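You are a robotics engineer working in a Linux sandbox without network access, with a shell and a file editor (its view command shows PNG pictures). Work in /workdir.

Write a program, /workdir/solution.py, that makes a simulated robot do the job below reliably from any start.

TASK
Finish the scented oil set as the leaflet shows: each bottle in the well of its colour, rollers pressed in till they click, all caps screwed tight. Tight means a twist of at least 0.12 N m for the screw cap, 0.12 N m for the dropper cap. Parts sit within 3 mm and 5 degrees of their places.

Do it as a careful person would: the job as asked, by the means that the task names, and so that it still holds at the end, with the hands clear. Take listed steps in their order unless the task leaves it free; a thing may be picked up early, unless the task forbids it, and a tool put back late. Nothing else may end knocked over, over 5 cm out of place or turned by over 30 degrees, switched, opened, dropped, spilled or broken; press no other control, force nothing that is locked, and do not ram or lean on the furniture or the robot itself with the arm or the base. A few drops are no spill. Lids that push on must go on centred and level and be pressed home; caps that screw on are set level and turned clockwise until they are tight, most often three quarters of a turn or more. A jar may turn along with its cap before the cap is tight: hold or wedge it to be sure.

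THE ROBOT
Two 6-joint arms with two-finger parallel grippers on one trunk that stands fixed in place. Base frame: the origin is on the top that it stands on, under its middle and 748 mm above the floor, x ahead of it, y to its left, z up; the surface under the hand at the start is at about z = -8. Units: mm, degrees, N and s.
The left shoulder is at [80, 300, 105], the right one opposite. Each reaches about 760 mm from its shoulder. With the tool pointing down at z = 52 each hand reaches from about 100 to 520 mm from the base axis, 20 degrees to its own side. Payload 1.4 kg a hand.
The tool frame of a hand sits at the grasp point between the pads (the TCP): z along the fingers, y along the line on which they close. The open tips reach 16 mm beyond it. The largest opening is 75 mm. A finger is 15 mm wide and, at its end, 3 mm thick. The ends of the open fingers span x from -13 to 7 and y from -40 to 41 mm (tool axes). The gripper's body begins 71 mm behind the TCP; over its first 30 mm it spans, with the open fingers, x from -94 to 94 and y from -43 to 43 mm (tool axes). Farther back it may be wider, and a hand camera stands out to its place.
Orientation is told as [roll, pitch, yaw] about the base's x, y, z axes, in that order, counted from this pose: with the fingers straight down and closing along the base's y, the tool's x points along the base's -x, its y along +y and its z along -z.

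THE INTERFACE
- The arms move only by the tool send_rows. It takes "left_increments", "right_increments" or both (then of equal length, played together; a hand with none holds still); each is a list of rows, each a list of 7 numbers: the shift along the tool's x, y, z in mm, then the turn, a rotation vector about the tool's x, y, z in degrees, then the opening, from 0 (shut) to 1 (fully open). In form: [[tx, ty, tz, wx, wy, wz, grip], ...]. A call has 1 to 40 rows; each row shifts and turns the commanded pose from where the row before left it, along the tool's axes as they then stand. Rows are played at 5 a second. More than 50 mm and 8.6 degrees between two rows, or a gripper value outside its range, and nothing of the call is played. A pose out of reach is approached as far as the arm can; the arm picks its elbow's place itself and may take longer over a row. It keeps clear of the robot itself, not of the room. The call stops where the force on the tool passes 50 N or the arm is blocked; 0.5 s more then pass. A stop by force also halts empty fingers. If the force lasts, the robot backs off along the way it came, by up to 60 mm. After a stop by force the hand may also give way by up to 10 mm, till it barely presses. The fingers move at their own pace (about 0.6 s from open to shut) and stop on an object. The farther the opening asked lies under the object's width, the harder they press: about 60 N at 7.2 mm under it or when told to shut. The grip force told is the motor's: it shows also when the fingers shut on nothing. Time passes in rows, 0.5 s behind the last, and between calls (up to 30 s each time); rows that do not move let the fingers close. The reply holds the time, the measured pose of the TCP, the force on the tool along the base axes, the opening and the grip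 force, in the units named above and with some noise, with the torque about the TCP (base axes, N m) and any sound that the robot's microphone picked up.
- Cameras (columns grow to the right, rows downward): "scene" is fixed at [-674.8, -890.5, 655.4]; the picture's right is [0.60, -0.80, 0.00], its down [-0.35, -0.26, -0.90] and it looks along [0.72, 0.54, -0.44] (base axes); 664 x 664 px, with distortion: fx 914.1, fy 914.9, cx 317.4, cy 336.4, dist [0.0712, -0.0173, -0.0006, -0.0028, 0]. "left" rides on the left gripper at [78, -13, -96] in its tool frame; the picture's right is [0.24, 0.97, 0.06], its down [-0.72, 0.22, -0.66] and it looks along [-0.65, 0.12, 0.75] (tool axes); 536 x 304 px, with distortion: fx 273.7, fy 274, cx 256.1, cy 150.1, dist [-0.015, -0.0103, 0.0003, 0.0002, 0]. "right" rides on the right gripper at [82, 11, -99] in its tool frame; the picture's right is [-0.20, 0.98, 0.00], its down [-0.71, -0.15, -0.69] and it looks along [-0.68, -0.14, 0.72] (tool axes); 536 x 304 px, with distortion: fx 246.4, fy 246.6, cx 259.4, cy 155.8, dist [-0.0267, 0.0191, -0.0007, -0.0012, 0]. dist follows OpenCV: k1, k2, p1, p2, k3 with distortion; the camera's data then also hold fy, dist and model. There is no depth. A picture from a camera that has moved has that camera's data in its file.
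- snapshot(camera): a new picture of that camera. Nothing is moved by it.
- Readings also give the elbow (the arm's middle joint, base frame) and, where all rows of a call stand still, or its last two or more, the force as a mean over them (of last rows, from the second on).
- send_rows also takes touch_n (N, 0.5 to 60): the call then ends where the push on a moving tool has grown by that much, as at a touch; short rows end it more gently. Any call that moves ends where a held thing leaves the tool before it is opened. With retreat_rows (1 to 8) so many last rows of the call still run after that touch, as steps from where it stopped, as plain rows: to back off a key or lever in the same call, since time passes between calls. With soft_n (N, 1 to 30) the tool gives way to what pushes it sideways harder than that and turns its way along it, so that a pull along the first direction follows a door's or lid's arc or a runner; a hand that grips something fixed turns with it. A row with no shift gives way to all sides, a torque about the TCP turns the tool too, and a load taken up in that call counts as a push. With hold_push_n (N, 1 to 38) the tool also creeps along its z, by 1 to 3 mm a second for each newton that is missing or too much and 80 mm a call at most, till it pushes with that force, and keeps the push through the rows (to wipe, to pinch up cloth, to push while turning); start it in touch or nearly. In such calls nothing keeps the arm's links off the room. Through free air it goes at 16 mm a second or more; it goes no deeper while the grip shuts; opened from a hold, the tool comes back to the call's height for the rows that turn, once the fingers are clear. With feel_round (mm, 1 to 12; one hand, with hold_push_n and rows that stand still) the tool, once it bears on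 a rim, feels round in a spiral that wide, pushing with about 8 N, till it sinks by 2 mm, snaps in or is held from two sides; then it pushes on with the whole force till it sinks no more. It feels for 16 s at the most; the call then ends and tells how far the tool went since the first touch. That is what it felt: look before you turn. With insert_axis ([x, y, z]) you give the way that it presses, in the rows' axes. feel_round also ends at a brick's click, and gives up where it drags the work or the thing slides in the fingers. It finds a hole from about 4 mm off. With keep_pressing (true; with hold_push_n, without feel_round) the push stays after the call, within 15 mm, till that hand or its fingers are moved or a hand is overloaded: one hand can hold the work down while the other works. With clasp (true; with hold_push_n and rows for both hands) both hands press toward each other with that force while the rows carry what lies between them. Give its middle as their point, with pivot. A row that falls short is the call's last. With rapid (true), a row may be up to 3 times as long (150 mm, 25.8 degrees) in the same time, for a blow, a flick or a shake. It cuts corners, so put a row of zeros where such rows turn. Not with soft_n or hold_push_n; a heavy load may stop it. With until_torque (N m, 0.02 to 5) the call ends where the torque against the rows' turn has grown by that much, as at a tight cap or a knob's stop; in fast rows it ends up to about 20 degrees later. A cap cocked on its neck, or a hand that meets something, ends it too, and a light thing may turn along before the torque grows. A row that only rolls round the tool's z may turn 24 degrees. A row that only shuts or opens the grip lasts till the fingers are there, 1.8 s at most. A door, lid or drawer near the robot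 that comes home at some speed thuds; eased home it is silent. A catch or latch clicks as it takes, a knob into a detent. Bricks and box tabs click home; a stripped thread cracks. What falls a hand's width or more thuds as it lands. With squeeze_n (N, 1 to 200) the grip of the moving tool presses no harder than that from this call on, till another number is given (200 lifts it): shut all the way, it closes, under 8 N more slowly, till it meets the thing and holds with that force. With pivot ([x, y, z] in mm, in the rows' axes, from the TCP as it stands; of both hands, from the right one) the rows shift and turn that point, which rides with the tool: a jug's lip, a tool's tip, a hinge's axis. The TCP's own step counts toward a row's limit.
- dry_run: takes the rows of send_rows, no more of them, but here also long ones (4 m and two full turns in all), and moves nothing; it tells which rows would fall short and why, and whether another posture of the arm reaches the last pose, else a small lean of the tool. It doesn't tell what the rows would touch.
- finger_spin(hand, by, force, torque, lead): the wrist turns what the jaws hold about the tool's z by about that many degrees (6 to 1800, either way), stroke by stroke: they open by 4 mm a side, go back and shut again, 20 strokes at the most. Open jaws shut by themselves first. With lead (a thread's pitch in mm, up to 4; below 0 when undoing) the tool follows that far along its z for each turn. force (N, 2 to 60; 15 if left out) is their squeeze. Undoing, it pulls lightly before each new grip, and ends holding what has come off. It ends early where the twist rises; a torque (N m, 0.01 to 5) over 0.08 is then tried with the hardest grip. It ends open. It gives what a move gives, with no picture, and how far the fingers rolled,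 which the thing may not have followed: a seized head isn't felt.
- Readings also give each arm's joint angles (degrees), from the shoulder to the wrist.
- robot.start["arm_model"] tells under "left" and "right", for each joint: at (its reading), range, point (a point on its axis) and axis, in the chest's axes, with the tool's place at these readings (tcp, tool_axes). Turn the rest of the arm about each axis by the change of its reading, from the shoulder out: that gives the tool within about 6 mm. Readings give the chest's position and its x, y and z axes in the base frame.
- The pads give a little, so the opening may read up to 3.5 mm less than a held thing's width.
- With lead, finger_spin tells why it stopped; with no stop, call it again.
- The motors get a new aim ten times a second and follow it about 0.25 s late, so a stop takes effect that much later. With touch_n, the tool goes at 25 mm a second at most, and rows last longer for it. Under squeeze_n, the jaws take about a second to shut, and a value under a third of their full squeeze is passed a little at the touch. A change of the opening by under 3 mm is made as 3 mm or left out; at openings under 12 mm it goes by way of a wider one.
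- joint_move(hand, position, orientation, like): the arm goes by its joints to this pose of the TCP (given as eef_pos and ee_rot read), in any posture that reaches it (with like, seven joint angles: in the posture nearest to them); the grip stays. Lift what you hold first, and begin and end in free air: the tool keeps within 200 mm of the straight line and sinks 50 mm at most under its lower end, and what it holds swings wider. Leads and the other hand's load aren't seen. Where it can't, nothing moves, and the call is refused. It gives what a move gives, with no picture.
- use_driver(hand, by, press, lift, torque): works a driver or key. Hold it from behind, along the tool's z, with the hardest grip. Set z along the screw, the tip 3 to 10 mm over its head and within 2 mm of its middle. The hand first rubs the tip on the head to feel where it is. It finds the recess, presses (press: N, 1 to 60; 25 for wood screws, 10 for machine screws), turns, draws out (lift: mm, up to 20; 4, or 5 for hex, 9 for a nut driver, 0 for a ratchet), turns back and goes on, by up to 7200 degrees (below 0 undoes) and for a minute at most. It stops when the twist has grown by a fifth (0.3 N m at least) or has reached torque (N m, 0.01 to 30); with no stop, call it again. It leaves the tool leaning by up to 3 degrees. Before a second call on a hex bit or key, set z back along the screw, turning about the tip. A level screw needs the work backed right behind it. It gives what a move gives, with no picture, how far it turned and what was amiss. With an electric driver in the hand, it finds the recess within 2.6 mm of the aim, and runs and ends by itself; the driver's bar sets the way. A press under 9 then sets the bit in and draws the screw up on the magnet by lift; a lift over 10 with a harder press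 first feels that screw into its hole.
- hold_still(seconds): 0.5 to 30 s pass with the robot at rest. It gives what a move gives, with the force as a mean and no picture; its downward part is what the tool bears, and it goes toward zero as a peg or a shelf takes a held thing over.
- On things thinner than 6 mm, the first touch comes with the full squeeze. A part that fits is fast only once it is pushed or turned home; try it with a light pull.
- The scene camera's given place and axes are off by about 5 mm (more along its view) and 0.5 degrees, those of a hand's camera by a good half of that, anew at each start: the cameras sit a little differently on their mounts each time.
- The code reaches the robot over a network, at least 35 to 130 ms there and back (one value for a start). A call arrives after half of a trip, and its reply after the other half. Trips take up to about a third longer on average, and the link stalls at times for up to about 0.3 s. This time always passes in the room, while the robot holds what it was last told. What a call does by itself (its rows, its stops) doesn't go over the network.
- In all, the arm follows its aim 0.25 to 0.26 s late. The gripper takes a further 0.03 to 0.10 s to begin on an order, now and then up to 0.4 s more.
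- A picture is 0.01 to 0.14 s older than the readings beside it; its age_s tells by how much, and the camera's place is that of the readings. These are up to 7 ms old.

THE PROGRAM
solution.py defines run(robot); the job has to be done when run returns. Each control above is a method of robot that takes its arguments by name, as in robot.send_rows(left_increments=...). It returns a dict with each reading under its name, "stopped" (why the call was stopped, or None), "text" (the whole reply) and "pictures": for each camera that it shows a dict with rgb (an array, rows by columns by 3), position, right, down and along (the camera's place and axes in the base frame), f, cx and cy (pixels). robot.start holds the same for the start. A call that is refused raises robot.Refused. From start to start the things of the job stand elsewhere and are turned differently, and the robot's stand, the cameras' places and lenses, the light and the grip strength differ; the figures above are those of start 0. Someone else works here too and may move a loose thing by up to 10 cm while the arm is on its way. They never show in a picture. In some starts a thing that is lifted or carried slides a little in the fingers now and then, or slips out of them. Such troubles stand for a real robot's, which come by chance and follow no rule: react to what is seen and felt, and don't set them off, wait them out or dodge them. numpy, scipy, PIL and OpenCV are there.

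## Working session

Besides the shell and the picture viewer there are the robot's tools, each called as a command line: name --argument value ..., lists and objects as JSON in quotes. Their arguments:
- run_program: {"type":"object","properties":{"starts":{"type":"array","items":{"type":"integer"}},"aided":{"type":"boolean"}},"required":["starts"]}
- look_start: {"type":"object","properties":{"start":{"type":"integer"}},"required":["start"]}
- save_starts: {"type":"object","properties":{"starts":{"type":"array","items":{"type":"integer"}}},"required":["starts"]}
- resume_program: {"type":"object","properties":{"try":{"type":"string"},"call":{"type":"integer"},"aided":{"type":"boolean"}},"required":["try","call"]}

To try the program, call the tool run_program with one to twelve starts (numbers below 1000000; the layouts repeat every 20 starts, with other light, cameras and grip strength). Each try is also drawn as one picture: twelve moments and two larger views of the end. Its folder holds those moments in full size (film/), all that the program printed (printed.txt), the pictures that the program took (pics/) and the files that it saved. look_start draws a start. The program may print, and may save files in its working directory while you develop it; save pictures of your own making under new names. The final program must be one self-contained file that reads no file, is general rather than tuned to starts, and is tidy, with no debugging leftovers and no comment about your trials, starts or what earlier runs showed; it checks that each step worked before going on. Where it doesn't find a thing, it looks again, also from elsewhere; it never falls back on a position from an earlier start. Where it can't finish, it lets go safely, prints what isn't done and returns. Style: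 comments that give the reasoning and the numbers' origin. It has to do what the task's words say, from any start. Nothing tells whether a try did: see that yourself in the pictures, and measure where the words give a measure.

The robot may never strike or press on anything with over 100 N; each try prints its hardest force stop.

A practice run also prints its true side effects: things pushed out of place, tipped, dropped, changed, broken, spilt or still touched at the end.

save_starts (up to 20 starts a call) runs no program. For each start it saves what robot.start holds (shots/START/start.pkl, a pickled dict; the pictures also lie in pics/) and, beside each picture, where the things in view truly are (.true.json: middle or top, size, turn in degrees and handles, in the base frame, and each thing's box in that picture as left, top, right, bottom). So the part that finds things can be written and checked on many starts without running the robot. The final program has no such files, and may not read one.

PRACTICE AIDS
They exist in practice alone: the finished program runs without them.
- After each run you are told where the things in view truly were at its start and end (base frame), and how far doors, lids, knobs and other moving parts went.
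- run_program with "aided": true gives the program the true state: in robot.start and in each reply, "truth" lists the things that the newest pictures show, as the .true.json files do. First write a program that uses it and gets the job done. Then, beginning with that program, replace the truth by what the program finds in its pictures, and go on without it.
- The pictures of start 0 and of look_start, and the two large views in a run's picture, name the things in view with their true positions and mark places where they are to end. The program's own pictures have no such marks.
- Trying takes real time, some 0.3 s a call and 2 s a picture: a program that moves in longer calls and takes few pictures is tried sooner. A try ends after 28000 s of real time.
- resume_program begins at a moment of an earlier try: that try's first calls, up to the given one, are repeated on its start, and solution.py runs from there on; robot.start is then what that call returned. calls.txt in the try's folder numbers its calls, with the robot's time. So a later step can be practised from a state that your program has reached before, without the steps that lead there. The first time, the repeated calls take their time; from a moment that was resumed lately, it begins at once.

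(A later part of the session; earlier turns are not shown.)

```bash
cd /workdir && cat src/g_survey.py src/e_find.py
```

```text
# ----------------------------------------------------------------------------------------
# The first look round.
# ----------------------------------------------------------------------------------------
HEADROOM = 75  # mm: while a bottle's place is unknown, the hands keep above its height
ON_TABLE = [2, 2, 0.2, 0, 0, 5]  # how well the pose of a thing is known when it has been found


def sweep(rig, hand, offset=0.0):
    """Pictures straight down from 390 mm, higher than anything on the table. The wrist is
    cocked first to one side and then to the other, which covers all that the arm reaches."""
    postures = [(swing + offset, -20, 108, 76, 45, 100) for swing in range(-85, 46, 26)]
    postures += [(swing + offset, -20, 108, 76, 135, -100) for swing in range(45, -116, -20)]
    views = []
    rig.park(OTHER[hand])
    for q in postures:
        rig.go(hand, mirrored(hand, q))
        views.append(rig.look(hand))
    return views


def fit_rack(world, rack, view, calibrated=False):
    """Calibrate by a picture if it shows the rack. Till an arm has seen the rack a few times,
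    it may be off by more than half the wells' pitch, so the search widens step by step."""
    world.enter(view)
    doubt, pose, others = world.doubt(view, rack), world.sized(world.pose(rack)), world.bodies([rack])
    found = match([view], rack.shape, pose[None], others, 9, 1.5, every=3)
    if found.score < 0.58 and doubt > 2.5 and not calibrated:
        poses = variants("rack", pose, np.arange(-5, 6), (0.97, 1, 1.03))
        found = match([view], rack.shape, poses, others, 27, 1.5, every=3)
        if found.score < 0.52 and doubt > 10:
            found = find_rack(view) or found
    if (found.score > (PLAIN if calibrated else 0.5) and found.count > 40
            and norm(found.pose[:3, 3] - pose[:3, 3]) < 15 + 5 * doubt):
        world.fit(view, rack, found.pose, SURPRISE if calibrated else np.inf)


def circle_rack(rig, hand, rack, earlier):
    """Pictures of the rack from eight postures as unlike each other as can be, which tells the
    joints' errors apart. The hand stays above the bottles and short of the leaflet."""
    pose = rig.world.pose(rack)
    rig.park(OTHER[hand])
    q = rig.viewpoints(hand, apply(pose, D["rh"] * Z), [260, 300], [0, 20, 40])[0]
    far = rig.arm_balls(hand, q, 0)[2]
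    q = q[(apply(inv(pose), far[..., :3])[..., 0] + far[..., 3]).max(1) < 150]
    views = [view for view in earlier if view.hand == hand]
    for _ in range(8 if len(q) else 0):
        unlike = norm((q[:, None] - [view.postures[hand].q for view in views]) * [2, 2, 2, 1, 1, 0.7])
        if rig.go_to_best(hand, q, unlike.min(1), HEADROOM + 12):
            views.append(rig.look(hand))
            fit_rack(rig.world, rack, views[-1])
    return [view for view in views if view not in earlier]


def calibrate(rig):
    """Find the rack and learn the arms' errors from it. Returns it and the pictures."""
    world, fingers, views, sightings = rig.world, [], [], []
    for hand, arm in rig.arms.items():
        arm.jump(mirrored(hand, [0, -5, 100, 80, 90, 0]))
    for hand, arm in rig.arms.items():
        for opening in (75, 50, 25, 12):
            arm.grip(opening)
            fingers.append(rig.look(hand))
            world.fit_fingers(fingers[-1])
        arm.grip(0)
    for offset in (0, 11):
        views += sweep(rig, "left", offset) + sweep(rig, "right", offset)
        sightings = [(found, view) for view in views if (found := find_rack(view)) and found.score > 0.45]
        if sightings:
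            break
    else:
        raise Setback("the rack wasn't found")
    found, view = max(sightings, key=lambda sighting: sighting[0].score)
    rack, vague = world.add("rack"), [30, 30, 0, 0, 0, 5]
    world.put(rack, rigid(found.pose), vague)
    world.enter(view)
    world.fit(view, rack, found.pose)
    for view in sorted(views, key=lambda view: norm(view.eye - found.pose[:3, 3])):
        fit_rack(world, rack, view)
    rig.catch_up()
    views = circle_rack(rig, "right", rack, views) + circle_rack(rig, "left", rack, views) + views
    with world.reconsidering():
        world.put(rack, world.pose(rack), vague)
        for view in fingers:
            world.fit_fingers(view)
        for view in views:
            fit_rack(world, rack, view)
    world.pin(rack)
    for view in views:
        world.enter(view)
    rig.catch_up()
    return rack, views


def find_holder(world, views):
    """The parts' holder is only in the way."""
    for guess in guesses(world, "holder", views, 3)[:1]:
        log("holder", guess.score)  # DEV
        if guess.score > 0.3:
            world.put(world.add("holder"), rigid(guess.pose), [2, 2, 0, 0, 0, 1.5])


def read_labels(world, rack, views):
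    """The middle of each colour's well, in the rack's axes. The wide well is marigold's."""
    pose, fits = world.sized(world.pose(rack)), collections.Counter()
    places = [k * D["wp"] for k in (1.5, 0.5, -0.5, -1.5)]
    for y in places[:3]:
        spots = apply(pose, np.stack(grid(D["lx"] + np.array([-6, 6]), y + np.arange(-20, 21, 5), [D["rh"]]), 1))
        for view in best_views(views, spots.mean(0), [], 6):
            for colour in COLOURS[:3]:
                fits[colour, y] += pixels_at(view.colour(colour), view.project(spots)[0]).mean()
    order = max(itertools.permutations(COLOURS[:3]), key=lambda order: sum(fits[pair] for pair in zip(order, places)))
    log("labels", [int(v) for v in fits.values()])  # DEV
    return {colour: np.array([D["wx"], y, D["floor"]]) for colour, y in zip((*order, "marigold"), places)}


def track(world, view, thing):
    """Look for a thing near where it is expected, and correct the estimate by it.
    Returns how well it fits (0 to 1), or None if too little of it is in sight."""
    pose = world.sized(world.pose(thing))
    if thing.carrier:
        pads = world.tool(thing.carrier) @ shift(z=10)
        poses = pads @ turn("y", [0, -3, 3, -6, 6]) @ inv(pads) @ pose
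    else:
        poses = variants(thing.kind, pose, [0, -3, 3])
    reach = min(2 + 2.5 * world.doubt(view, thing), 9)
    found = match([view], thing.shape, poses, world.bodies([thing]), reach, 0.5, view.pose[:3, :2].T)
    world.surprise = 0  # DEV
    if found.count >= 15 and found.score > SEEN:
        if not world.fit(view, thing, found.pose, SURPRISE) and found.score > PLAIN:  # then it has shifted
            world.put(thing, world.own_pose(thing), thing.spread, thing.carrier)
            world.fit(view, thing, found.pose, SURPRISE)
    log("  track", view.hand, thing.kind, np.array([found.score, found.edges, found.colour]), int(found.count), round(world.surprise), as_six(inv(rigid(pose)) @ world.pose(thing)))  # DEV
    return found.score if found.count >= 15 else None


def swap_ends(world, views, thing):
    """A cap's outline is the same both ways round. But at the open end, the middle is half as
    bright as the rim or less. Turns the cap round if the pictures say so, and returns whether."""
    if thing.kind != "cap":
        return False
    pose, votes = world.sized(world.pose(thing)), 0.0
    for view, (z, outward) in itertools.product(views, ((0, -1), (D["c_l"], 1))):
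        facing = outward * unit(view.eye - apply(pose, z * Z)) @ pose[:3, 2]
        rings = apply(pose, np.vstack([circle(radius, z, 24) for radius in (10, 7, 4)]))
        uv, shown = view.project(rings)
        shown = (shown & ~hidden(view.eye, rings, world.bodies([thing]) + view.hands)).reshape(3, -1).all(0)
        if facing > 0.25 and shown.mean() > 0.6:
            levels = np.log(pixels_at(view.image, uv).mean(1) + 0.03).reshape(3, -1)[:, shown]
            votes += outward * facing * (np.clip(np.median(levels[0]) - np.median(levels[1:]), 0, 0.7) - 0.25)
    log("  ends", votes)  # DEV
    if votes > 0.08:
        swapped = world.own_pose(thing) @ shift(z=world.scale * D["c_l"]) @ turn("x", 180)
        world.put(thing, swapped, thing.spread, thing.carrier)
    return votes > 0.08


def observe(rig, hand):
    """A new picture, with the arm's calibration brought up to date by the rack and the holder."""
    view = rig.look(hand)
    for thing in rig.world.known():
        if thing.kind in ("rack", "holder"):
            fit_rack(rig.world, thing, view, calibrated=True)
    return view


def views_round(rig, point, distances, slant=38):
    """Pictures of a point from one side after another, for as long as more are asked for.
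    `slant` is the best angle of sight from the vertical."""
    world, sides = rig.world, []
    headroom = HEADROOM * any(thing.kind in COLOURS and thing.anchor is None for thing in world.things)
    for hand in sorted(SIDE, key=lambda hand: abs(norm(shoulder(hand) - point) - 280)):
        rig.park(OTHER[hand])
        q, eyes = rig.viewpoints(hand, point, distances, slant + np.array([-26, -10, 2, 14]))
        shown = np.mean([~hidden(spot, eyes, world.bodies(), -1) for spot in point + circle(8, 0, 6)], 0)
        while len(q):
            unlike = np.min([angle_between(eyes - point, side) for side in sides] + [70 + 0 * shown], 0)
            merits = (7 * shown + unlike / 15 - np.abs(angle_between(eyes - point, Z) - slant) / 15
                      - norm(eyes - point) / 40 - norm(q - rig.arms[hand].q) / 200 + rig.whim(len(q)))
            if not rig.go_to_best(hand, q, np.where(unlike > 10, merits, -np.inf), headroom):
                break
            view = observe(rig, hand)
            sides.append(view.eye - point)
            yield view


def confirm(rig, thing, ground):
    """Look closely whether such a thing rests over a point, and if so, enter its pose. One picture
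    may be spoilt by glare or by something in the way."""
    world, kind, views, misses = rig.world, thing.kind, [], 0
    poses, point, slant = resting_poses(world, kind, ground, 10), ground + LOOKS[kind][1] * Z, 38
    if 0 < ground[2] < 10:
        point, slant = ground + 26 * Z, 14
    for view in itertools.islice(views_round(rig, point, [165, 195, 235, 290, 360], slant), 5):
        found = best_pose([view], kind, poses, world.bodies(), 13, 1.0)
        log("confirm", kind, point.round(), np.array([found.score, found.edges, found.colour]), int(found.count), (apply(found.pose, MIDDLE[kind] * Z) - point).round(), round(heading(found.pose[:3, 2])))  # DEV
        if found.score < 0.75 * FOUND:
            misses += 1 if views or found.score > 0.4 * FOUND else 2
            if misses > 1:
                break
            continue
        views.append(view)
        if len(views) > 2 and (found := best_pose(views, kind, poses, world.bodies(), 13, 1.0)).score > FOUND:
            world.put(thing, rigid(found.pose), ON_TABLE)
            for earlier in views[::-1]:
                world.enter(earlier)
                track(world, earlier, thing)
            swap_ends(world, views, thing)
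            rig.catch_up()
            return True
    return False


def try_guesses(rig, things, found, most):
    """Look at some guesses for lost things of one kind. Returns whether all are found then."""
    lost, tried = [thing for thing in things if thing.anchor is None], []
    for guess in found:
        ground = ground_of(things[0].kind, guess.pose)
        in_vain = sum(norm(ground - other) < 10 for other in rig.vain[things[0].kind])
        if lost and len(tried) < most and all(norm(ground - other) > 13 for other in tried) and in_vain < 2:
            if confirm(rig, lost[-1], ground):
                tried.append(np.append(rig.world.middle(lost.pop())[:2], ground[2]))
            else:
                tried.append(ground)
                rig.vain[things[0].kind].append(ground)
    return not lost


def find(rig, things, views, off_table=True):
    """Find the lost ones among things of one kind, from the likely places in some pictures."""
    world, kind = rig.world, things[0].kind
    return (all(thing.anchor is not None for thing in things)
            or try_guesses(rig, things, guesses(world, kind, views, 24 if kind == "roller" else 10), 4 + len(things))
            or off_table and try_guesses(rig, things, guesses_off_table(world, kind, views), 2 + len(things)))


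def views_into_corners(rig):
    """Pictures of what the rack, the holder and the robot's feet hide in a sweep."""
    world = rig.world
    points = [apply(world.pose(thing), y * Y) for thing in world.known() if thing.kind in ("rack", "holder") for y in (80, -80)]
    points += [np.array([90.0, y, 0]) for y in (-130, 130)]
    return [view for point in points for view in itertools.islice(views_round(rig, point + 62 * Z, [210, 260, 320], 24), 3)]


def find_again(rig, things):
    """Look for the first of some lost things: where it was, round there, then everywhere."""
    views = []
    if (place := things[0].last_seen) is not None:
        if confirm(rig, things[0], place):
            return
        views = list(itertools.islice(views_round(rig, place + 30 * Z, [310, 360], 26), 5))
        if find(rig, things[:1], views):
            return
    offset = rig.random.uniform(-10, 10)
    views += sweep(rig, "left", offset) + sweep(rig, "right", offset)
    if not find(rig, things, views, off_table=False) and not find(rig, things, views + views_into_corners(rig)):
        del rig.vain[things[0].kind][::2]  # one of these may be right after all


# ----------------------------------------------------------------------------------------
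# Finding things whose place isn't known yet.
# ----------------------------------------------------------------------------------------
CELL = 3.0  # mm, of the map of the table that the arms can reach
MAP = np.stack(np.meshgrid(np.arange(-90, 750, CELL), np.arange(-810, 810, CELL), [0.0],
                           indexing="ij"), -1)[:, :, 0]
# How things show on the map: their colour, its height over the table and its width.
LOOKS = {"table": ("white", 0, 0), "holder": ("warm", 16, 45), "roller": ("white", 8, 15),
         "cap": ("warm", 12, 21), "dropper": ("black", 12, 21), **{name: (name, 30, 24) for name in COLOURS}}

# How far a resting thing's axis is from upright. A roller may tip onto its ball, a dropper onto its bulb.
TILTS = {"roller": (90, 134, 0), "cap": (90, 0, 180), "dropper": (90, 97), **dict.fromkeys(COLOURS, (90, 0))}


def on_map(values, points):
    cells = np.round((points - MAP[0, 0])[..., :2] / CELL).astype(int)
    return values[tuple(np.moveaxis(np.clip(cells, 0, np.subtract(values.shape, 1)), -1, 0))]


def from_above(view, image, height):
    """A picture laid flat on the map, as if all that it shows were at this height."""
    uv, inside = view.project(MAP + height * Z)
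    return pixels_at(image, uv).astype(np.float32), inside


def peaks(score, count, apart):
    """The places of the map's best scores."""
    size = 2 * int(apart / CELL) + 1
    rows, columns = np.nonzero((score == cv2.dilate(score, np.ones((size, size)))) & (score > 0))
    order = np.argsort(-score[rows, columns])[:count]
    return [(score[cell], MAP[cell]) for cell in zip(rows[order], columns[order])]


def rigid(pose):
    return pose / np.append(norm(pose[:3, :3].T), 1)


def variants(kind, pose, yaws, sizes=(1.0,)):
    """A pose turned about the vertical through the thing's middle, and resized."""
    here = shift(*apply(pose, MIDDLE[kind] * Z))
    return np.concatenate([here @ turn("z", yaws) @ inv(here) @ pose @ np.diag([size] * 3 + [1])
                           for size in sizes])


def find_rack(view):
    """The rack shows as four dark wells in a row, in wood, with its labels toward the robot."""
    level, inside = from_above(view, view.image.mean(2), D["rh"])
    wood = cv2.blur(from_above(view, view.colour("warm"), D["rh"])[0], (19, 19)) / 255
    around = cv2.morphologyEx(level, cv2.MORPH_CLOSE, np.ones((17, 17)))
    wells = cv2.blur(ramp(level / (around + 1e-3), 0.85, 0.6) * inside, (7, 7)) * ramp(wood, 0.2, 0.5)
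    guesses = []
    for yaw, size in zip(*grid(np.arange(-60, 61, 3), np.arange(0.88, 1.15, 0.045))):
        pose = turn("z", yaw) @ np.diag([size] * 3 + [1])
        offsets = apply(pose, [(D["wx"], k * D["wp"], 0) for k in (-1.5, -0.5, 0.5, 1.5)])
        score = np.prod([np.roll(wells, -np.round(o[:2] / CELL).astype(int), (0, 1)) for o in offsets], 0)
        cell = np.unravel_index(score.argmax(), score.shape)
        guesses.append((score[cell], shift(*MAP[cell]) @ pose))
    score, pose = max(guesses, key=lambda guess: guess[0])
    if score < 0.02:
        return None
    poses = variants("rack", pose, np.arange(-3, 3.1), np.arange(0.955, 1.05, 0.015))
    return match([view], SHAPES["rack"], poses, ROBOT_BASE, 8, 1.0, every=3)


def surface_points(views):
    """Points in space, from features that two pictures share."""
    sift, features, points = cv2.SIFT_create(500, contrastThreshold=0.02), [], []
    for view in views:
        keys, looks = sift.detectAndCompute(cv2.cvtColor(view.rgb, cv2.COLOR_RGB2GRAY), None)
        if len(keys) > 1:
            rays = view.rays(np.array([key.pt for key in keys]))
            free = ~hidden(view.eye, view.eye + 900 * rays, view.hands, 6)
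            features.append((view.eye, rays[free], unit(looks[free])))
    for (a, rays_a, looks_a), (b, rays_b, looks_b) in itertools.combinations(features, 2):
        i, j = np.nonzero(looks_a @ looks_b.T > 0.93)
        normal = np.cross(rays_a[i], rays_b[j]) + 1e-9
        depth = np.sum(np.cross(b - a, rays_b[j]) * normal, 1) / norm(normal) ** 2
        meet = (np.abs(unit(normal) @ (b - a)) < 2.5) & (norm(normal) > 0.15) & (depth > 150) & (depth < 800)
        points.append(a + (depth[:, None] * rays_a[i])[meet])
    points = np.vstack(points)
    points = points[(points[:, 0] > 150) & (points[:, 2] > 35) & (points[:, 2] < 330)]
    return points[KDTree(points).query_ball_point(points, 12, return_length=True) > 3]


def find_leaflet(views):
    """The leaflet is a board that leans away from the robot: the plane with the most features.
    Returns the bodies to keep off: the board with all under it, or none."""
    points, boards = surface_points(views), []
    for yaw, lean in zip(*grid(np.arange(-60, 61, 1.5), np.arange(15, 50, 1.5))):
        axes = turn("z", yaw) @ turn("y", lean)
        counts, levels = np.histogram(points @ axes[:3, 0], np.arange(100, 800, 3.0))
        counts = np.convolve(counts, [1, 2, 1], "same")
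        boards.append((counts.max(), axes @ shift(levels[counts.argmax()] + 1.5)))
    count, pose = max(boards, key=lambda board: board[0])
    if count < 60:
        return []
    local = apply(inv(pose), points)
    along = np.sort(local[np.abs(local[:, 0]) < 5, 1])
    along = max(np.split(along, 1 + np.nonzero(np.diff(along) > 70)[0]), key=len)
    sides = np.percentile(along, [0.5, 99.5]) + [-40, 40]  # its margins are blank
    foot = -pose[2, 3] / pose[2, 2]
    face = apply(pose, np.stack(grid([-4], sides, [foot, foot + 360]), 1))
    return [(Shape(Solid(np.vstack([face, face * [1, 1, 0]]))), np.eye(4))]


def table_maps(views, bodies, kinds):
    """How much each place looks like each kind of thing, on average over the pictures that
    show it with none of the bodies in the way. The steeper a picture sees it, the more it counts."""
    sums = np.zeros((len(kinds), *MAP.shape[:2], 2), np.float32)
    for view in views:
        columns, rows = (np.arange(1.5, size, 4) for size in view.size)
        rays = view.rays(np.stack(grid(rows, columns)[::-1], 1))
        ends = view.eye + rays * view.pose[2, 3] / np.maximum(-rays[:, 2:], 0.1)
        free = ~hidden(view.eye, ends, bodies, 1.5 + view.eye[2] / 150) & ~hidden(view.eye, ends, view.hands, 4)
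        free = cv2.resize(free.reshape(len(rows), -1).astype(np.float32), view.size) > 0.95
        steep = unit(view.eye - MAP)[..., 2:] ** 4
        places = {height: view.project(MAP + height * Z) for height in {LOOKS[kind][1] for kind in kinds}}
        for total, kind in zip(sums, kinds):
            uv, inside = places[LOOKS[kind][1]]
            both = np.dstack([telltale(kind, view) * free, free]).astype(np.float32)
            total += steep * inside[..., None] * pixels_at(both, uv)
    return dict(zip(kinds, sums[..., 0] / (sums[..., 1] + 0.05)))


def telltale(kind, view):
    fit = view.colour(LOOKS[kind][0]) / 255
    if kind == "table":
        return ndimage.binary_erosion((fit > 0.5) & (view.busy < 0.02), iterations=2, border_value=1)
    if kind == "roller":  # a crest of brightness, some mm wide, that falls off to every side
        size = 2.7 * view.focal[0] / view.eye[2]
        level = cv2.GaussianBlur(np.log(view.image.min(2) + 0.1), (0, 0), size)
        xx, yy, xy = (cv2.Sobel(level, -1, *order, scale=size ** 2 / 4) for order in ((2, 0), (0, 2), (1, 1)))
        bulge = -(xx + yy) / 2 - np.hypot((xx - yy) / 2, xy)
        return fit * ramp(bulge - 0.4 * size * np.hypot(*np.gradient(level)), 0.004, 0.03)
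    return fit


def free_table(plain, rack, bodies):
    """Each place's distance from the end of the table's free part: from jars, wall and floor,
    which are wide patches that don't look plain and aren't explained by known bodies."""
    bare = plain > 0.45
    for shape, pose in bodies:
        bare |= shape.solids[0].gap(apply(inv(pose), MAP + Z)) < 25
    local = apply(inv(rack), MAP)
    bare |= (np.abs(local[..., 0]) < 140) & (np.abs(local[..., 1] + 110) < 290)  # round rack and holder
    for hand in SIDE:
        bare |= norm((MAP - shoulder(hand))[..., :2]) < 125  # the arm can't see its own foot
    inside = ndimage.distance_transform_edt(ndimage.distance_transform_edt(~bare, CELL) < 42, CELL) > 49
    pieces = ndimage.label(inside)[0]
    inside = pieces == on_map(pieces, rack[:3, 3])
    return ndimage.distance_transform_edt(inside, CELL) - ndimage.distance_transform_edt(~inside, CELL) - 10


def set_down(kind, axes, yaws):
    """Poses with these axes, turned by the yaws, that touch the table with their middle over the origin."""
    pose = shift(*-axes[:3, 3]) @ axes @ shift(z=-MIDDLE[kind])
    return turn("z", yaws) @ shift(z=-apply(pose, SHAPES[kind].bounds.corners)[:, 2].min()) @ pose


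def ground_of(kind, pose):
    """The point of the ground over which a thing rests."""
    return np.append(apply(pose, MIDDLE[kind] * Z)[:2], apply(pose, SHAPES[kind].bounds.corners)[:, 2].min().round(1))


def resting_poses(world, kind, ground, step):
    """The ways in which a thing can rest over a point of the ground. In a hole it may lean anyhow."""
    if kind == "holder":
        poses = [turn("z", np.arange(-60, 61, step / 4))]
    else:
        poses = [set_down(kind, turn("y", tilt), np.arange(0, 360 if tilt % 180 else 90 if kind in COLOURS else 1, step))
                 for tilt in (np.linspace(0, 180, 9) if 0 < ground[2] < 10 else TILTS[kind])]
    return world.sized(shift(*ground)) @ np.concatenate(poses)


def perches(world):
    """Ground off the table: the tops and the holes of rack and holder, and the arms' foot plates."""
    own = {"rack": [*zip(*grid([-24, 0, 24], np.arange(-112, 114, 25), [D["rh"]])),
                    *((D["wx"], k * D["wp"], D["floor"]) for k in (1.5, 0.5, -0.5, -1.5))],
           "holder": [*((0, y, D["hh"]) for y in range(-42, 90, 25)), (0, D["hto"], D["ht"] + D["d_tip"]),
                      *((0, D["ho"] - k * D["hp"], D["hh"] - D["p_l"]) for k in range(3))]}
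    plates = [apply(pose, np.stack(grid([-28, 0, 28], [-94, -66, 66, 94], [15]), 1)) for _, pose in ROBOT_BASE[1:]]
    return np.vstack(plates + [apply(world.sized(world.pose(thing)), own[thing.kind])
                               for thing in world.known() if thing.kind in own])


def shaded_roller(eye, points, pose):
    """How bright a roller and the table round it look, from the eye through each point. Light
    comes from above, the steel ball is darker, and the roller keeps light off the table."""
    ground = eye + (points - eye) * eye[2] / (eye[2] - points[..., 2:])
    level, nearest = 0.85, np.zeros(points.shape[:-1])
    for radius, z in ((8.3, 5), (5, -4.5)):
        centre = apply(pose, z * Z)
        level = level * (1 - 0.6 * np.minimum(radius ** 2 * centre[2] / norm(ground - centre) ** 3, 1))
    for solid, paleness in zip(SHAPES["roller"].solids, (1, 1, 0.7)):
        enters, leaves = solid.passage(apply(inv(pose), eye), apply(inv(pose), ground), 0)
        surface, upward = leaves.min(-1), (solid.planes[:, :3] @ pose[2, :3])[leaves.argmin(-1)]
        front = surface > np.maximum(enters, nearest)
        level[front], nearest[front] = paleness * (0.74 + 0.24 * upward[front]), surface[front]
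    return level


def match_shading(views, poses, bodies, reach, cell):
    """A roller is white on white, and its edges can be too faint to search by. So its shading
    is correlated with the pictures, which are laid flat at its height for that."""
    def detail(level, valid):
        both = np.dstack([np.log(level + 0.1) * valid, valid + 1e-6]).astype(np.float32)
        fine, coarse = (cv2.GaussianBlur(both, (0, 0), blur) for blur in (1.15, 5 / cell))
        return 0.2 * np.tanh(5 * (fine[..., 0] / fine[..., 1] - coarse[..., 0] / coarse[..., 1])) * valid

    def sums(patch, weights):
        return cv2.matchTemplate(patch.astype(np.float32), weights.astype(np.float32), cv2.TM_CCORR)

    centre, border = apply(poses[0], MIDDLE["roller"] * Z), round(reach / cell)
    half = round(21 / cell) + border
    plane = centre + cell * np.moveaxis(np.mgrid[-half:half + 1, -half:half + 1, :1], 0, -1)[:, :, 0]
    inner, middles = (plane[cut:-cut, cut:-cut] for cut in (border, half - border))
    scores = np.zeros((len(poses), *middles.shape[:2]))
    for view in views:
        uv, free = view.project(plane)
        free[free] = ~hidden(view.eye, (plane + 7 * unit(plane - view.eye))[free], bodies + view.hands, 2.5)
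        patch = detail(pixels_at(view.image, uv).min(2), free)
        window = ramp(norm(np.cross(inner - centre, unit(view.eye - centre))), 20, 14)
        energy = sums(patch ** 2 + 0.01 ** 2, window)  # with a floor for the grain
        for score, pose in zip(scores, poses):
            expected = detail(shaded_roller(view.eye, inner, pose), np.ones_like(window))
            own_energy = sums(0.85 + 0.15 * free, window * expected ** 2)
            score += sums(patch, window * expected) / np.sqrt(energy * own_energy) / len(views)
    scores *= room_at(middles, bodies) > 4
    best = np.unravel_index(scores.argmax(), scores.shape)
    return Match(max(scores[best], 0) ** 2, shift(*middles[best[1:]] - centre) @ poses[best[0]], 0, 0, 0)


def best_pose(views, kind, poses, bodies, reach, step, close=True):
    """Search by shifting the poses over the table, first coarsely and then finely."""
    if kind != "roller" or ground_of(kind, poses[0])[2]:
        rough = match(views, SHAPES[kind], poses, bodies, reach, step, every=3)
        return match(views, SHAPES[kind], variants(kind, rough.pose, np.arange(-8, 9, 2)), bodies, 3, 0.6)
    rough = match_shading(views, poses, bodies, reach, 0.75 * step)
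    if not close:
        return rough
    fine = match(views, SHAPES[kind], variants(kind, rough.pose, np.arange(-9, 10, 3)), bodies, 3, 0.6)
    both = 1.45 * np.sqrt(rough.score * fine.score)  # scaled to score as other things do
    return (fine if fine.score > SEEN else rough)._replace(score=both)


def best_views(views, point, bodies, count):
    """The nearest and steepest pictures that show all round a point."""
    around = point + circle(11, 0, 4)

    def worth(view):
        shown = view.project(around)[1] & ~hidden(view.eye, around, bodies + view.hands)
        return shown.mean() ** 2 * view.pose[2, 3] / norm(view.eye - point) ** 3

    ranked = sorted(zip(map(worth, views), range(len(views))), reverse=True)
    return [views[k] for value, k in ranked[:count] if value > 0]


def guesses(world, kind, views, count):
    """Where such a thing may be, apart from those that are known: the best guesses first."""
    bodies, (_, height, width) = world.bodies(), LOOKS[kind]
    likely = table_maps(views, bodies, [kind])[kind]
    spot, around = (cv2.GaussianBlur(likely, (0, 0), share * width / CELL) for share in (0.3, 0.9))
    vacant = (room_at(MAP + height * Z, bodies) > 3) & (world.table > -2.3 * height)  # a tall thing smears the map
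    vacant &= np.min([norm(MAP - shoulder(hand)) for hand in SIDE], 0) < 680
    (reach, step), found = (75, 3) if kind == "holder" else (0.45 * height + 4.5, 1.7), []
    for strength, seed in peaks((spot - around - 0.005) * vacant, count, width):
        poses = resting_poses(world, kind, seed, 30 if kind == "roller" else 12)
        guess = best_pose(best_views(views, seed + (height + 6) * Z, bodies, 4), kind, poses, bodies, reach, step, close=False)
        found.append((guess.score * strength ** 0.35, guess))
    return [guess for _, guess in sorted(found, key=lambda pair: -pair[0]) if guess.score > 0.15]


def guesses_off_table(world, kind, views):
    """The same for the few places off the table, where colour alone doesn't tell."""
    bodies, found = world.bodies(), []
    for ground in perches(world):
        shown_in = best_views(views, ground + max(LOOKS[kind][1] + 6, 32 - ground[2]) * Z, bodies, 3)
        found.append(best_pose(shown_in, kind, resting_poses(world, kind, ground, 18), bodies, 14, 1.75))
    return sorted((guess for guess in found if guess.score > 0.8 * SEEN), key=lambda guess: -guess.score)
```

```bash
cd /workdir && cat src/a_head.py src/c_shapes.py
```

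```text
"""Finish the scented oil set: bottles into their wells, rollers in, caps and dropper on."""
import collections
import contextlib
import functools
import itertools

import cv2
import numpy as np
from scipy import ndimage
from scipy.sparse.csgraph import dijkstra
from scipy.spatial import ConvexHull, KDTree
from scipy.spatial.transform import Rotation

# ----------------------------------------------------------------------------------------
# Geometry. Units are mm, degrees and N. Poses are 4 x 4 matrices, single or stacked.
# ----------------------------------------------------------------------------------------
X, Y, Z = np.eye(3)
RAD = np.pi / 180
inv = np.linalg.inv


def norm(v):
    return np.sqrt(np.einsum("...i,...i", v, v))


def unit(v):
    return v / np.maximum(norm(v), 1e-9)[..., None]


def shift(x=0.0, y=0.0, z=0.0):
    step = np.stack(np.broadcast_arrays(x, y, z), -1)
    pose = np.tile(np.eye(4), step.shape[:-1] + (1, 1))
    pose[..., :3, 3] = step
    return pose


def turn(axis, angle):
    """A turn about the axis "x", "y" or "z"."""
    i, j = {"x": (1, 2), "y": (2, 0), "z": (0, 1)}[axis]
    angle = np.asarray(angle, float) * RAD
    pose = np.tile(np.eye(4), angle.shape + (1, 1))
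    pose[..., i, i] = pose[..., j, j] = np.cos(angle)
    pose[..., j, i] = np.sin(angle)
    pose[..., i, j] = -np.sin(angle)
    return pose


def nudge(six):
    """The pose given by a shift and a rotation vector."""
    six = np.asarray(six, float)
    pose = shift(six[..., 0], six[..., 1], six[..., 2])
    pose[..., :3, :3] = Rotation.from_rotvec(six[..., 3:] * RAD).as_matrix()
    return pose


def as_six(pose):
    rotation = Rotation.from_matrix(pose[..., :3, :3]).as_rotvec() / RAD
    return np.concatenate([pose[..., :3, 3], rotation], -1)


def apply(pose, points):
    """One point (3) or many (n x 3), carried by each of the poses."""
    points = np.asarray(points, float)
    if points.ndim == 1:
        return pose[..., :3, :3] @ points + pose[..., :3, 3]
    return points @ np.swapaxes(pose[..., :3, :3], -1, -2) + pose[..., None, :3, 3]


def heading(v):
    return np.arctan2(v[..., 1], v[..., 0]) / RAD


def angle_between(a, b):
    return np.arccos(np.clip(np.sum(unit(a) * unit(b), -1), -1, 1)) / RAD


def grid(*axes):
    """All combinations of the axes' values, as one flat array for each axis."""
    return [a.ravel() for a in np.meshgrid(*axes, indexing="ij")]


class Setback(Exception):
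    """A step didn't work out. It can be tried again after a new look."""


class NoWay(Setback):
    """An arm can't get somewhere; it hasn't moved."""


def log(*a): pass  # DEV
def checkpoint(*a): pass  # DEV


# ----------------------------------------------------------------------------------------
# Shapes, measured in close pictures. The set comes in sizes some percent apart, all parts
# alike: these are the dimensions at scale 1, and the scale is estimated at each start.
# ----------------------------------------------------------------------------------------
class Solid:
    """A convex body, given by its corners."""

    def __init__(self, corners):
        self.corners = np.asarray(corners, float)
        self.planes = np.unique(ConvexHull(self.corners).equations.round(5), axis=0)
        self.centre = (self.corners.min(0) + self.corners.max(0)) / 2
        self.radius = norm(self.corners - self.centre).max()

    def gap(self, points):
        """Distance from the body; it errs on the short side near edges."""
        return (points @ self.planes[:, :3].T + self.planes[:, 3]).max(-1)

    def passage(self, eye, points, margin):
        """Where the line from each point (0) to the eye (1) enters the body, grown by the
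        margin, and where it leaves by each face."""
        height = points @ self.planes[:, :3].T + self.planes[:, 3] - margin
        climb = (eye - points) @ self.planes[:, :3].T + 1e-9
        crossing = -height / climb
        return np.where(climb < 0, crossing, 0).max(-1), np.where(climb > 0, crossing, 1)

    def hides(self, eye, points, margin):
        enters, leaves = self.passage(eye, points, margin)
        return enters < leaves.min(-1)


def box(xs, ys, zs):
    return Solid(list(itertools.product(xs, ys, zs)))


def circle(radius, z, count=16, x=0.0, y=0.0):
    a = np.linspace(0, 2 * np.pi, count + 1)
    return np.stack([x + radius * np.cos(a), y + radius * np.sin(a), np.full_like(a, z)], 1)


def rectangle(half_x, half_y, z, x=0.0, y=0.0):
    signs = np.array([[1, 1, 0], [-1, 1, 0], [-1, -1, 0], [1, -1, 0], [1, 1, 0]])
    return signs * [half_x, half_y, 0] + [x, y, z]


def turned(*profile):
    """A round body from (radius, z) pairs."""
    return Solid(np.vstack([circle(radius, z) for radius, z in profile]))


class Shape:
    """What a thing fills (solids) and how it looks (edges, and spots of known colour)."""

    def __init__(self, *solids, step=1.5):
        self.solids, self.step = list(solids), step
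        self.creases = np.zeros((0, 6))  # point and direction
        self.flanks = np.zeros((0, 4))  # radius, z and their slopes along a round body
        self.spots = {}

    def line(self, corners):
        corners = np.asarray(corners, float)
        for a, b in zip(corners, corners[1:]):
            self.creases = np.vstack([self.creases, self.samples(a, b)])

    def rim(self, radius, z, x=0.0, y=0.0):
        points = circle(radius, z, int(6.28 * radius / self.step) + 4, x, y)[1:]
        along = np.cross(Z, points - [x, y, z]) / radius
        self.creases = np.vstack([self.creases, np.hstack([points, along])])

    def lathe(self, *profile):
        self.solids.append(turned(*profile))
        for a, b in zip(np.array(profile, float), np.array(profile[1:], float)):
            self.flanks = np.vstack([self.flanks, self.samples(a, b)])

    def samples(self, a, b):
        count = int(norm(b - a) / self.step + 0.777)
        share = (np.arange(count)[:, None] + 0.5) / max(count, 1)
        return np.hstack([a + share * (b - a), np.tile(unit(b - a), (count, 1))])

    def edges(self, eye):
        """Points and directions of the creases and of the outline as seen from the eye (or
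        from each of several), and which of them exist."""
        radius, z, widening, rise = np.tile(self.flanks, (2, 1)).T
        eye = eye[..., None, :]
        cosine = (radius + (eye[..., 2] - z) * widening / rise) / (norm(eye[..., :2]) + 1e-6)
        around = np.arccos(np.clip(cosine, -1, 1)) * np.repeat([1, -1], len(self.flanks))
        c, s = np.cos(heading(eye) * RAD + around), np.sin(heading(eye) * RAD + around)
        outline = np.broadcast_arrays(radius * c, radius * s, z, widening * c, widening * s, rise)
        creases = np.broadcast_to(self.creases, eye.shape[:-2] + self.creases.shape)
        return (np.concatenate([creases, np.stack(outline, -1)], -2),
                np.concatenate([np.ones(creases.shape[:-1], bool), np.abs(cosine) < 0.95], -1))

    def hides(self, eye, points, margin):
        return np.any([solid.hides(eye, points, margin) for solid in self.solids], 0)

    def bounds(self):
        return Solid(np.vstack([solid.corners for solid in self.solids]))


D = dict(floor=6, wz=0, lz=0.72, rh=25.53, rx=36.52, ry=124.86, wx=8.59, wp=60, ws=12.58, wb=16.64, lx=-23.35, lhx=9.01, lhy=25.01,
         hx=18.23, hy0=92, hy1=-55.09, hy2=-94.65, hh=15.71, ht=57.74, ho=70, hp=47.97, hr=4.89, hto=-74.8, htr=3.76, htx=17.84,
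         b_half=12, b_sh=54.81, b_nz=57.86, b_top=68, b_lh=10.05, b_l0=7.78, b_l1=52.03,
         m_half=16, m_sh=58.09, m_nz=61.85, m_top=72, m_lh=14.22, m_l0=10.66, m_l1=55.27, nr=7.03, bore=4.9, nrim=6.75, bev=0.54,
         p_r=4.61, p_l=8, p_e=4.3, p_c=-7.2, h_e=5.7, h_t=9.3, h_r=7.37, h_l=7.73, ball=5, balltop=12.8, c_r=11.41, c_l=30, c_e=10.61, c_in=8.54,
         d_r=12.26, d_l=17.72, d_in=8.5, d_top=46.08, d_b=7.17, d_n=5.12, d_tip=-50.11, d_pr=2.63,
         fx=5.85, fz=15.7, fx0=-3.9, ft0=2.7, ft1=7.62, fz1=-11.99, ft2=22.28, fsx=-54.43, fsy=2.24, fy0=-0.44)
COLOURS = ("lavender", "rose", "mint", "marigold")


def rack_shape(D):
    wells = [(k * D["wp"], half) for k, half in zip((1.5, 0.5, -0.5, -1.5), (D["ws"],) * 3 + (D["wb"],))]
    across, height = (-D["rx"], D["rx"]), (0, D["rh"])
    shape = Shape(box(across, (-D["ry"], D["ry"]), (0, D["floor"])), step=5)
    shape.solids += [box((-13, 13), (-150, 150), (0, 3)), box((-6, 6), (-145, 145), (0, 6))]  # brackets, screws
    ends = [D["ry"], *(y + side * half for y, half in wells for side in (1, -1)), -D["ry"]]
    shape.solids += [box(across, ys, height) for ys in zip(ends[::2], ends[1::2])]
    outline = rectangle(D["rx"], D["ry"], D["rh"])
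    shape.line(outline)
    for corner in outline[:4]:
        shape.line([corner, corner * [1, 1, 0]])
    for y, half in wells:
        shape.solids += [box((side * D["rx"], D["wx"] + side * half), (y - 30, y + 30), height) for side in (1, -1)]
        shape.line(rectangle(half, half, D["rh"] + D["wz"], D["wx"], y))
        shape.line(rectangle(D["lhx"], D["lhy"], D["rh"] + D["lz"], D["lx"], y))
    return shape


def holder_shape(D):
    shape = Shape(box((-D["hx"], D["hx"]), (D["hy2"], D["hy0"]), (0, D["hh"])),
                  box((-D["htx"], D["htx"]), (D["hy2"], D["hy1"]), (0, D["ht"])), step=4)
    for x in (-1, 1):
        shape.line([(x * D["hx"], D["hy0"], 0), (x * D["hx"], D["hy0"], D["hh"]), (x * D["hx"], D["hy1"], D["hh"])])
        shape.line([(x * D["htx"], D["hy1"], D["hh"]), (x * D["htx"], D["hy1"], D["ht"]),
                    (x * D["htx"], D["hy2"], D["ht"]), (x * D["htx"], D["hy2"], 0)])
    for x, y, z in ((D["hx"], D["hy0"], D["hh"]), (D["htx"], D["hy1"], D["ht"]), (D["htx"], D["hy2"], D["ht"])):
        shape.line([(-x, y, z), (x, y, z)])
    for k in range(3):
        shape.rim(D["hr"], D["hh"], y=D["ho"] - k * D["hp"])
    shape.rim(D["htr"], D["ht"], y=D["hto"])
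    shape.spots["warm"] = np.stack(grid([-11, 11], np.arange(-50, 90, 12), [D["hh"]]), 1)
    return shape


def bottle_shape(D, colour):
    k = "m_" if colour == "marigold" else "b_"
    half, shoulders, neck, top, label, low, high = (D[k + n] for n in ("half", "sh", "nz", "top", "lh", "l0", "l1"))
    shape = Shape(Solid(np.vstack([rectangle(half, half, 0), rectangle(half, half, shoulders),
                                   circle(D["nr"], neck)])), step=2.5)
    shape.lathe((D["nr"], neck), (D["nr"], top))
    shape.rim(D["nrim"], top)
    corner = half - D["bev"]
    faces = turn("z", [0, 90, 180, 270])
    for face in faces:
        shape.line(apply(face, [(corner, corner, 3), (corner, corner, shoulders), (corner, -corner, shoulders)]))
        shape.line(apply(face, [(half, label, low), (half, label, high), (half, -label, high),
                                (half, -label, low), (half, label, low)]))
    shape.spots[colour] = apply(faces, np.stack(grid([half], [2.5 - label, label - 2.5], [16, 28, 34, 39]), 1)).reshape(-1, 3)
    shape.spots["dark"] = np.vstack([circle(half - 2.5, neck - 1, 8), circle(D["nr"], top - 4, 8)])
    return shape


def roller_shape(D):
    shape = Shape(step=1.2)
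    shape.lathe((D["p_e"], -D["p_l"]), (D["p_r"], D["p_c"]), (D["p_r"], 0))
    shape.lathe((D["h_r"], 0), (D["h_r"], D["h_l"]), (D["h_e"], D["h_t"]))
    shape.lathe((D["ball"], D["h_t"]), (0.62 * D["ball"], D["balltop"] - 0.9), (0.5, D["balltop"]))
    for radius, z in ((D["p_e"], -D["p_l"]), (D["p_r"], -0.1), (D["h_r"], 0), (D["h_r"], D["h_l"]), (D["ball"], D["h_t"])):
        shape.rim(radius, z)
    shape.spots["pale"] = np.vstack([circle(D["h_r"], 2, 10), circle(D["h_r"], 5.5, 10), circle(D["p_r"], -5, 10)])
    return shape


def cap_shape(D):
    shape = Shape()
    shape.lathe((D["c_r"], 0), (D["c_r"], D["c_l"]))
    for radius, z in ((D["c_r"], 0), (D["c_in"], 0), (D["c_e"], D["c_l"])):
        shape.rim(radius, z)
    shape.spots["warm"] = np.vstack([circle(D["c_r"], z, 10) for z in (4, 15, 26)] + [circle(5, D["c_l"], 8)])
    shape.spots["dark"] = circle(4, 0, 8)
    return shape


def dropper_shape(D):
    shape = Shape(step=2)
    shape.lathe((D["d_r"], 0), (D["d_r"], D["d_l"]))
    shape.lathe((D["d_n"], D["d_l"]), *[(D["d_b"] * np.cos(a), D["d_top"] - D["d_b"] * (1 - np.sin(a))) for a in (0, 0.5, 1, 1.5)])
    shape.lathe((1.5, D["d_tip"]), (D["d_pr"], D["d_tip"] + 9), (D["d_pr"], 0))
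    for radius, z in ((D["d_r"], 0), (D["d_r"] - 0.3, D["d_l"])):
        shape.rim(radius, z)
    shape.spots["black"] = np.vstack([circle(D["d_r"], z, 10) for z in (4, 15)] + [circle(D["d_b"], z, 8) for z in (30, 38)])
    return shape


def finger_shape(D, side):
    """A finger in the tool's axes, with its pad at y = 0."""
    mirror = [1, side, 1]
    back = np.array([(D["fx"], D["ft0"], D["fz"]), (D["fx"], D["ft1"], D["fz1"]), (D["fx"], D["ft2"], -47)])
    slope = np.array([(D["fx0"], D["fy0"], D["fz"]), (D["fsx"], D["fsy"], -38)])
    knee = slope[0] + (slope[1] - slope[0]) * (D["fz"] - D["fz1"]) / (D["fz"] + 38)
    waist = [back[1], (D["fx"], 0, D["fz1"]), knee, knee + [0, 4, 0]]
    tip = [back[0], (D["fx"], D["fy0"], D["fz"]), slope[0], (D["fx0"], D["ft0"], D["fz"])]
    root = [back[2], (D["fx"], 2, -47), (-52, 2, -47), (-52, 21, -47), slope[1]]
    shape = Shape(Solid(np.array(tip + waist) * mirror), Solid(np.array(waist + root) * mirror),
                  box((-92, D["fx"]), (2 * side, 22 * side), (-62, -46)), step=1.5)
    shape.line(back * mirror)
    shape.line(slope * mirror)
    shape.step = 0.7
    shape.line(np.array([tip[0], tip[3], tip[2]]) * mirror)
    return shape


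def all_shapes(D):
    return {"rack": rack_shape(D), "holder": holder_shape(D), "roller": roller_shape(D),
            "cap": cap_shape(D), "dropper": dropper_shape(D),
            "finger+": finger_shape(D, 1), "finger-": finger_shape(D, -1),
            "palm": Shape(box((-92, 16), (-66, 66), (-84, -58)), box((-76, -12), (-32, 32), (-200, -84))),
            **{colour: bottle_shape(D, colour) for colour in COLOURS}}


SHAPES = all_shapes(D)
MIDDLE = {"rack": 0, "holder": 0, "roller": 4.5, "cap": 15, "dropper": 10, **dict.fromkeys(COLOURS, 30)}
ROBOT_BASE = [(Shape(turned((56, 0), (56, 60)), turned((42, 60), (42, 90)), Solid(np.vstack([rectangle(24, 22, 90), rectangle(24, 22, 600, -220)]))), np.eye(4))]
ROBOT_BASE += [(Shape(box((-44, 44), (-114, 114), (0, 15)), box((-37, 45), (-42, 42), (20, 110))),
                shift(*shoulder(hand)[:2])) for hand in SIDE]
```

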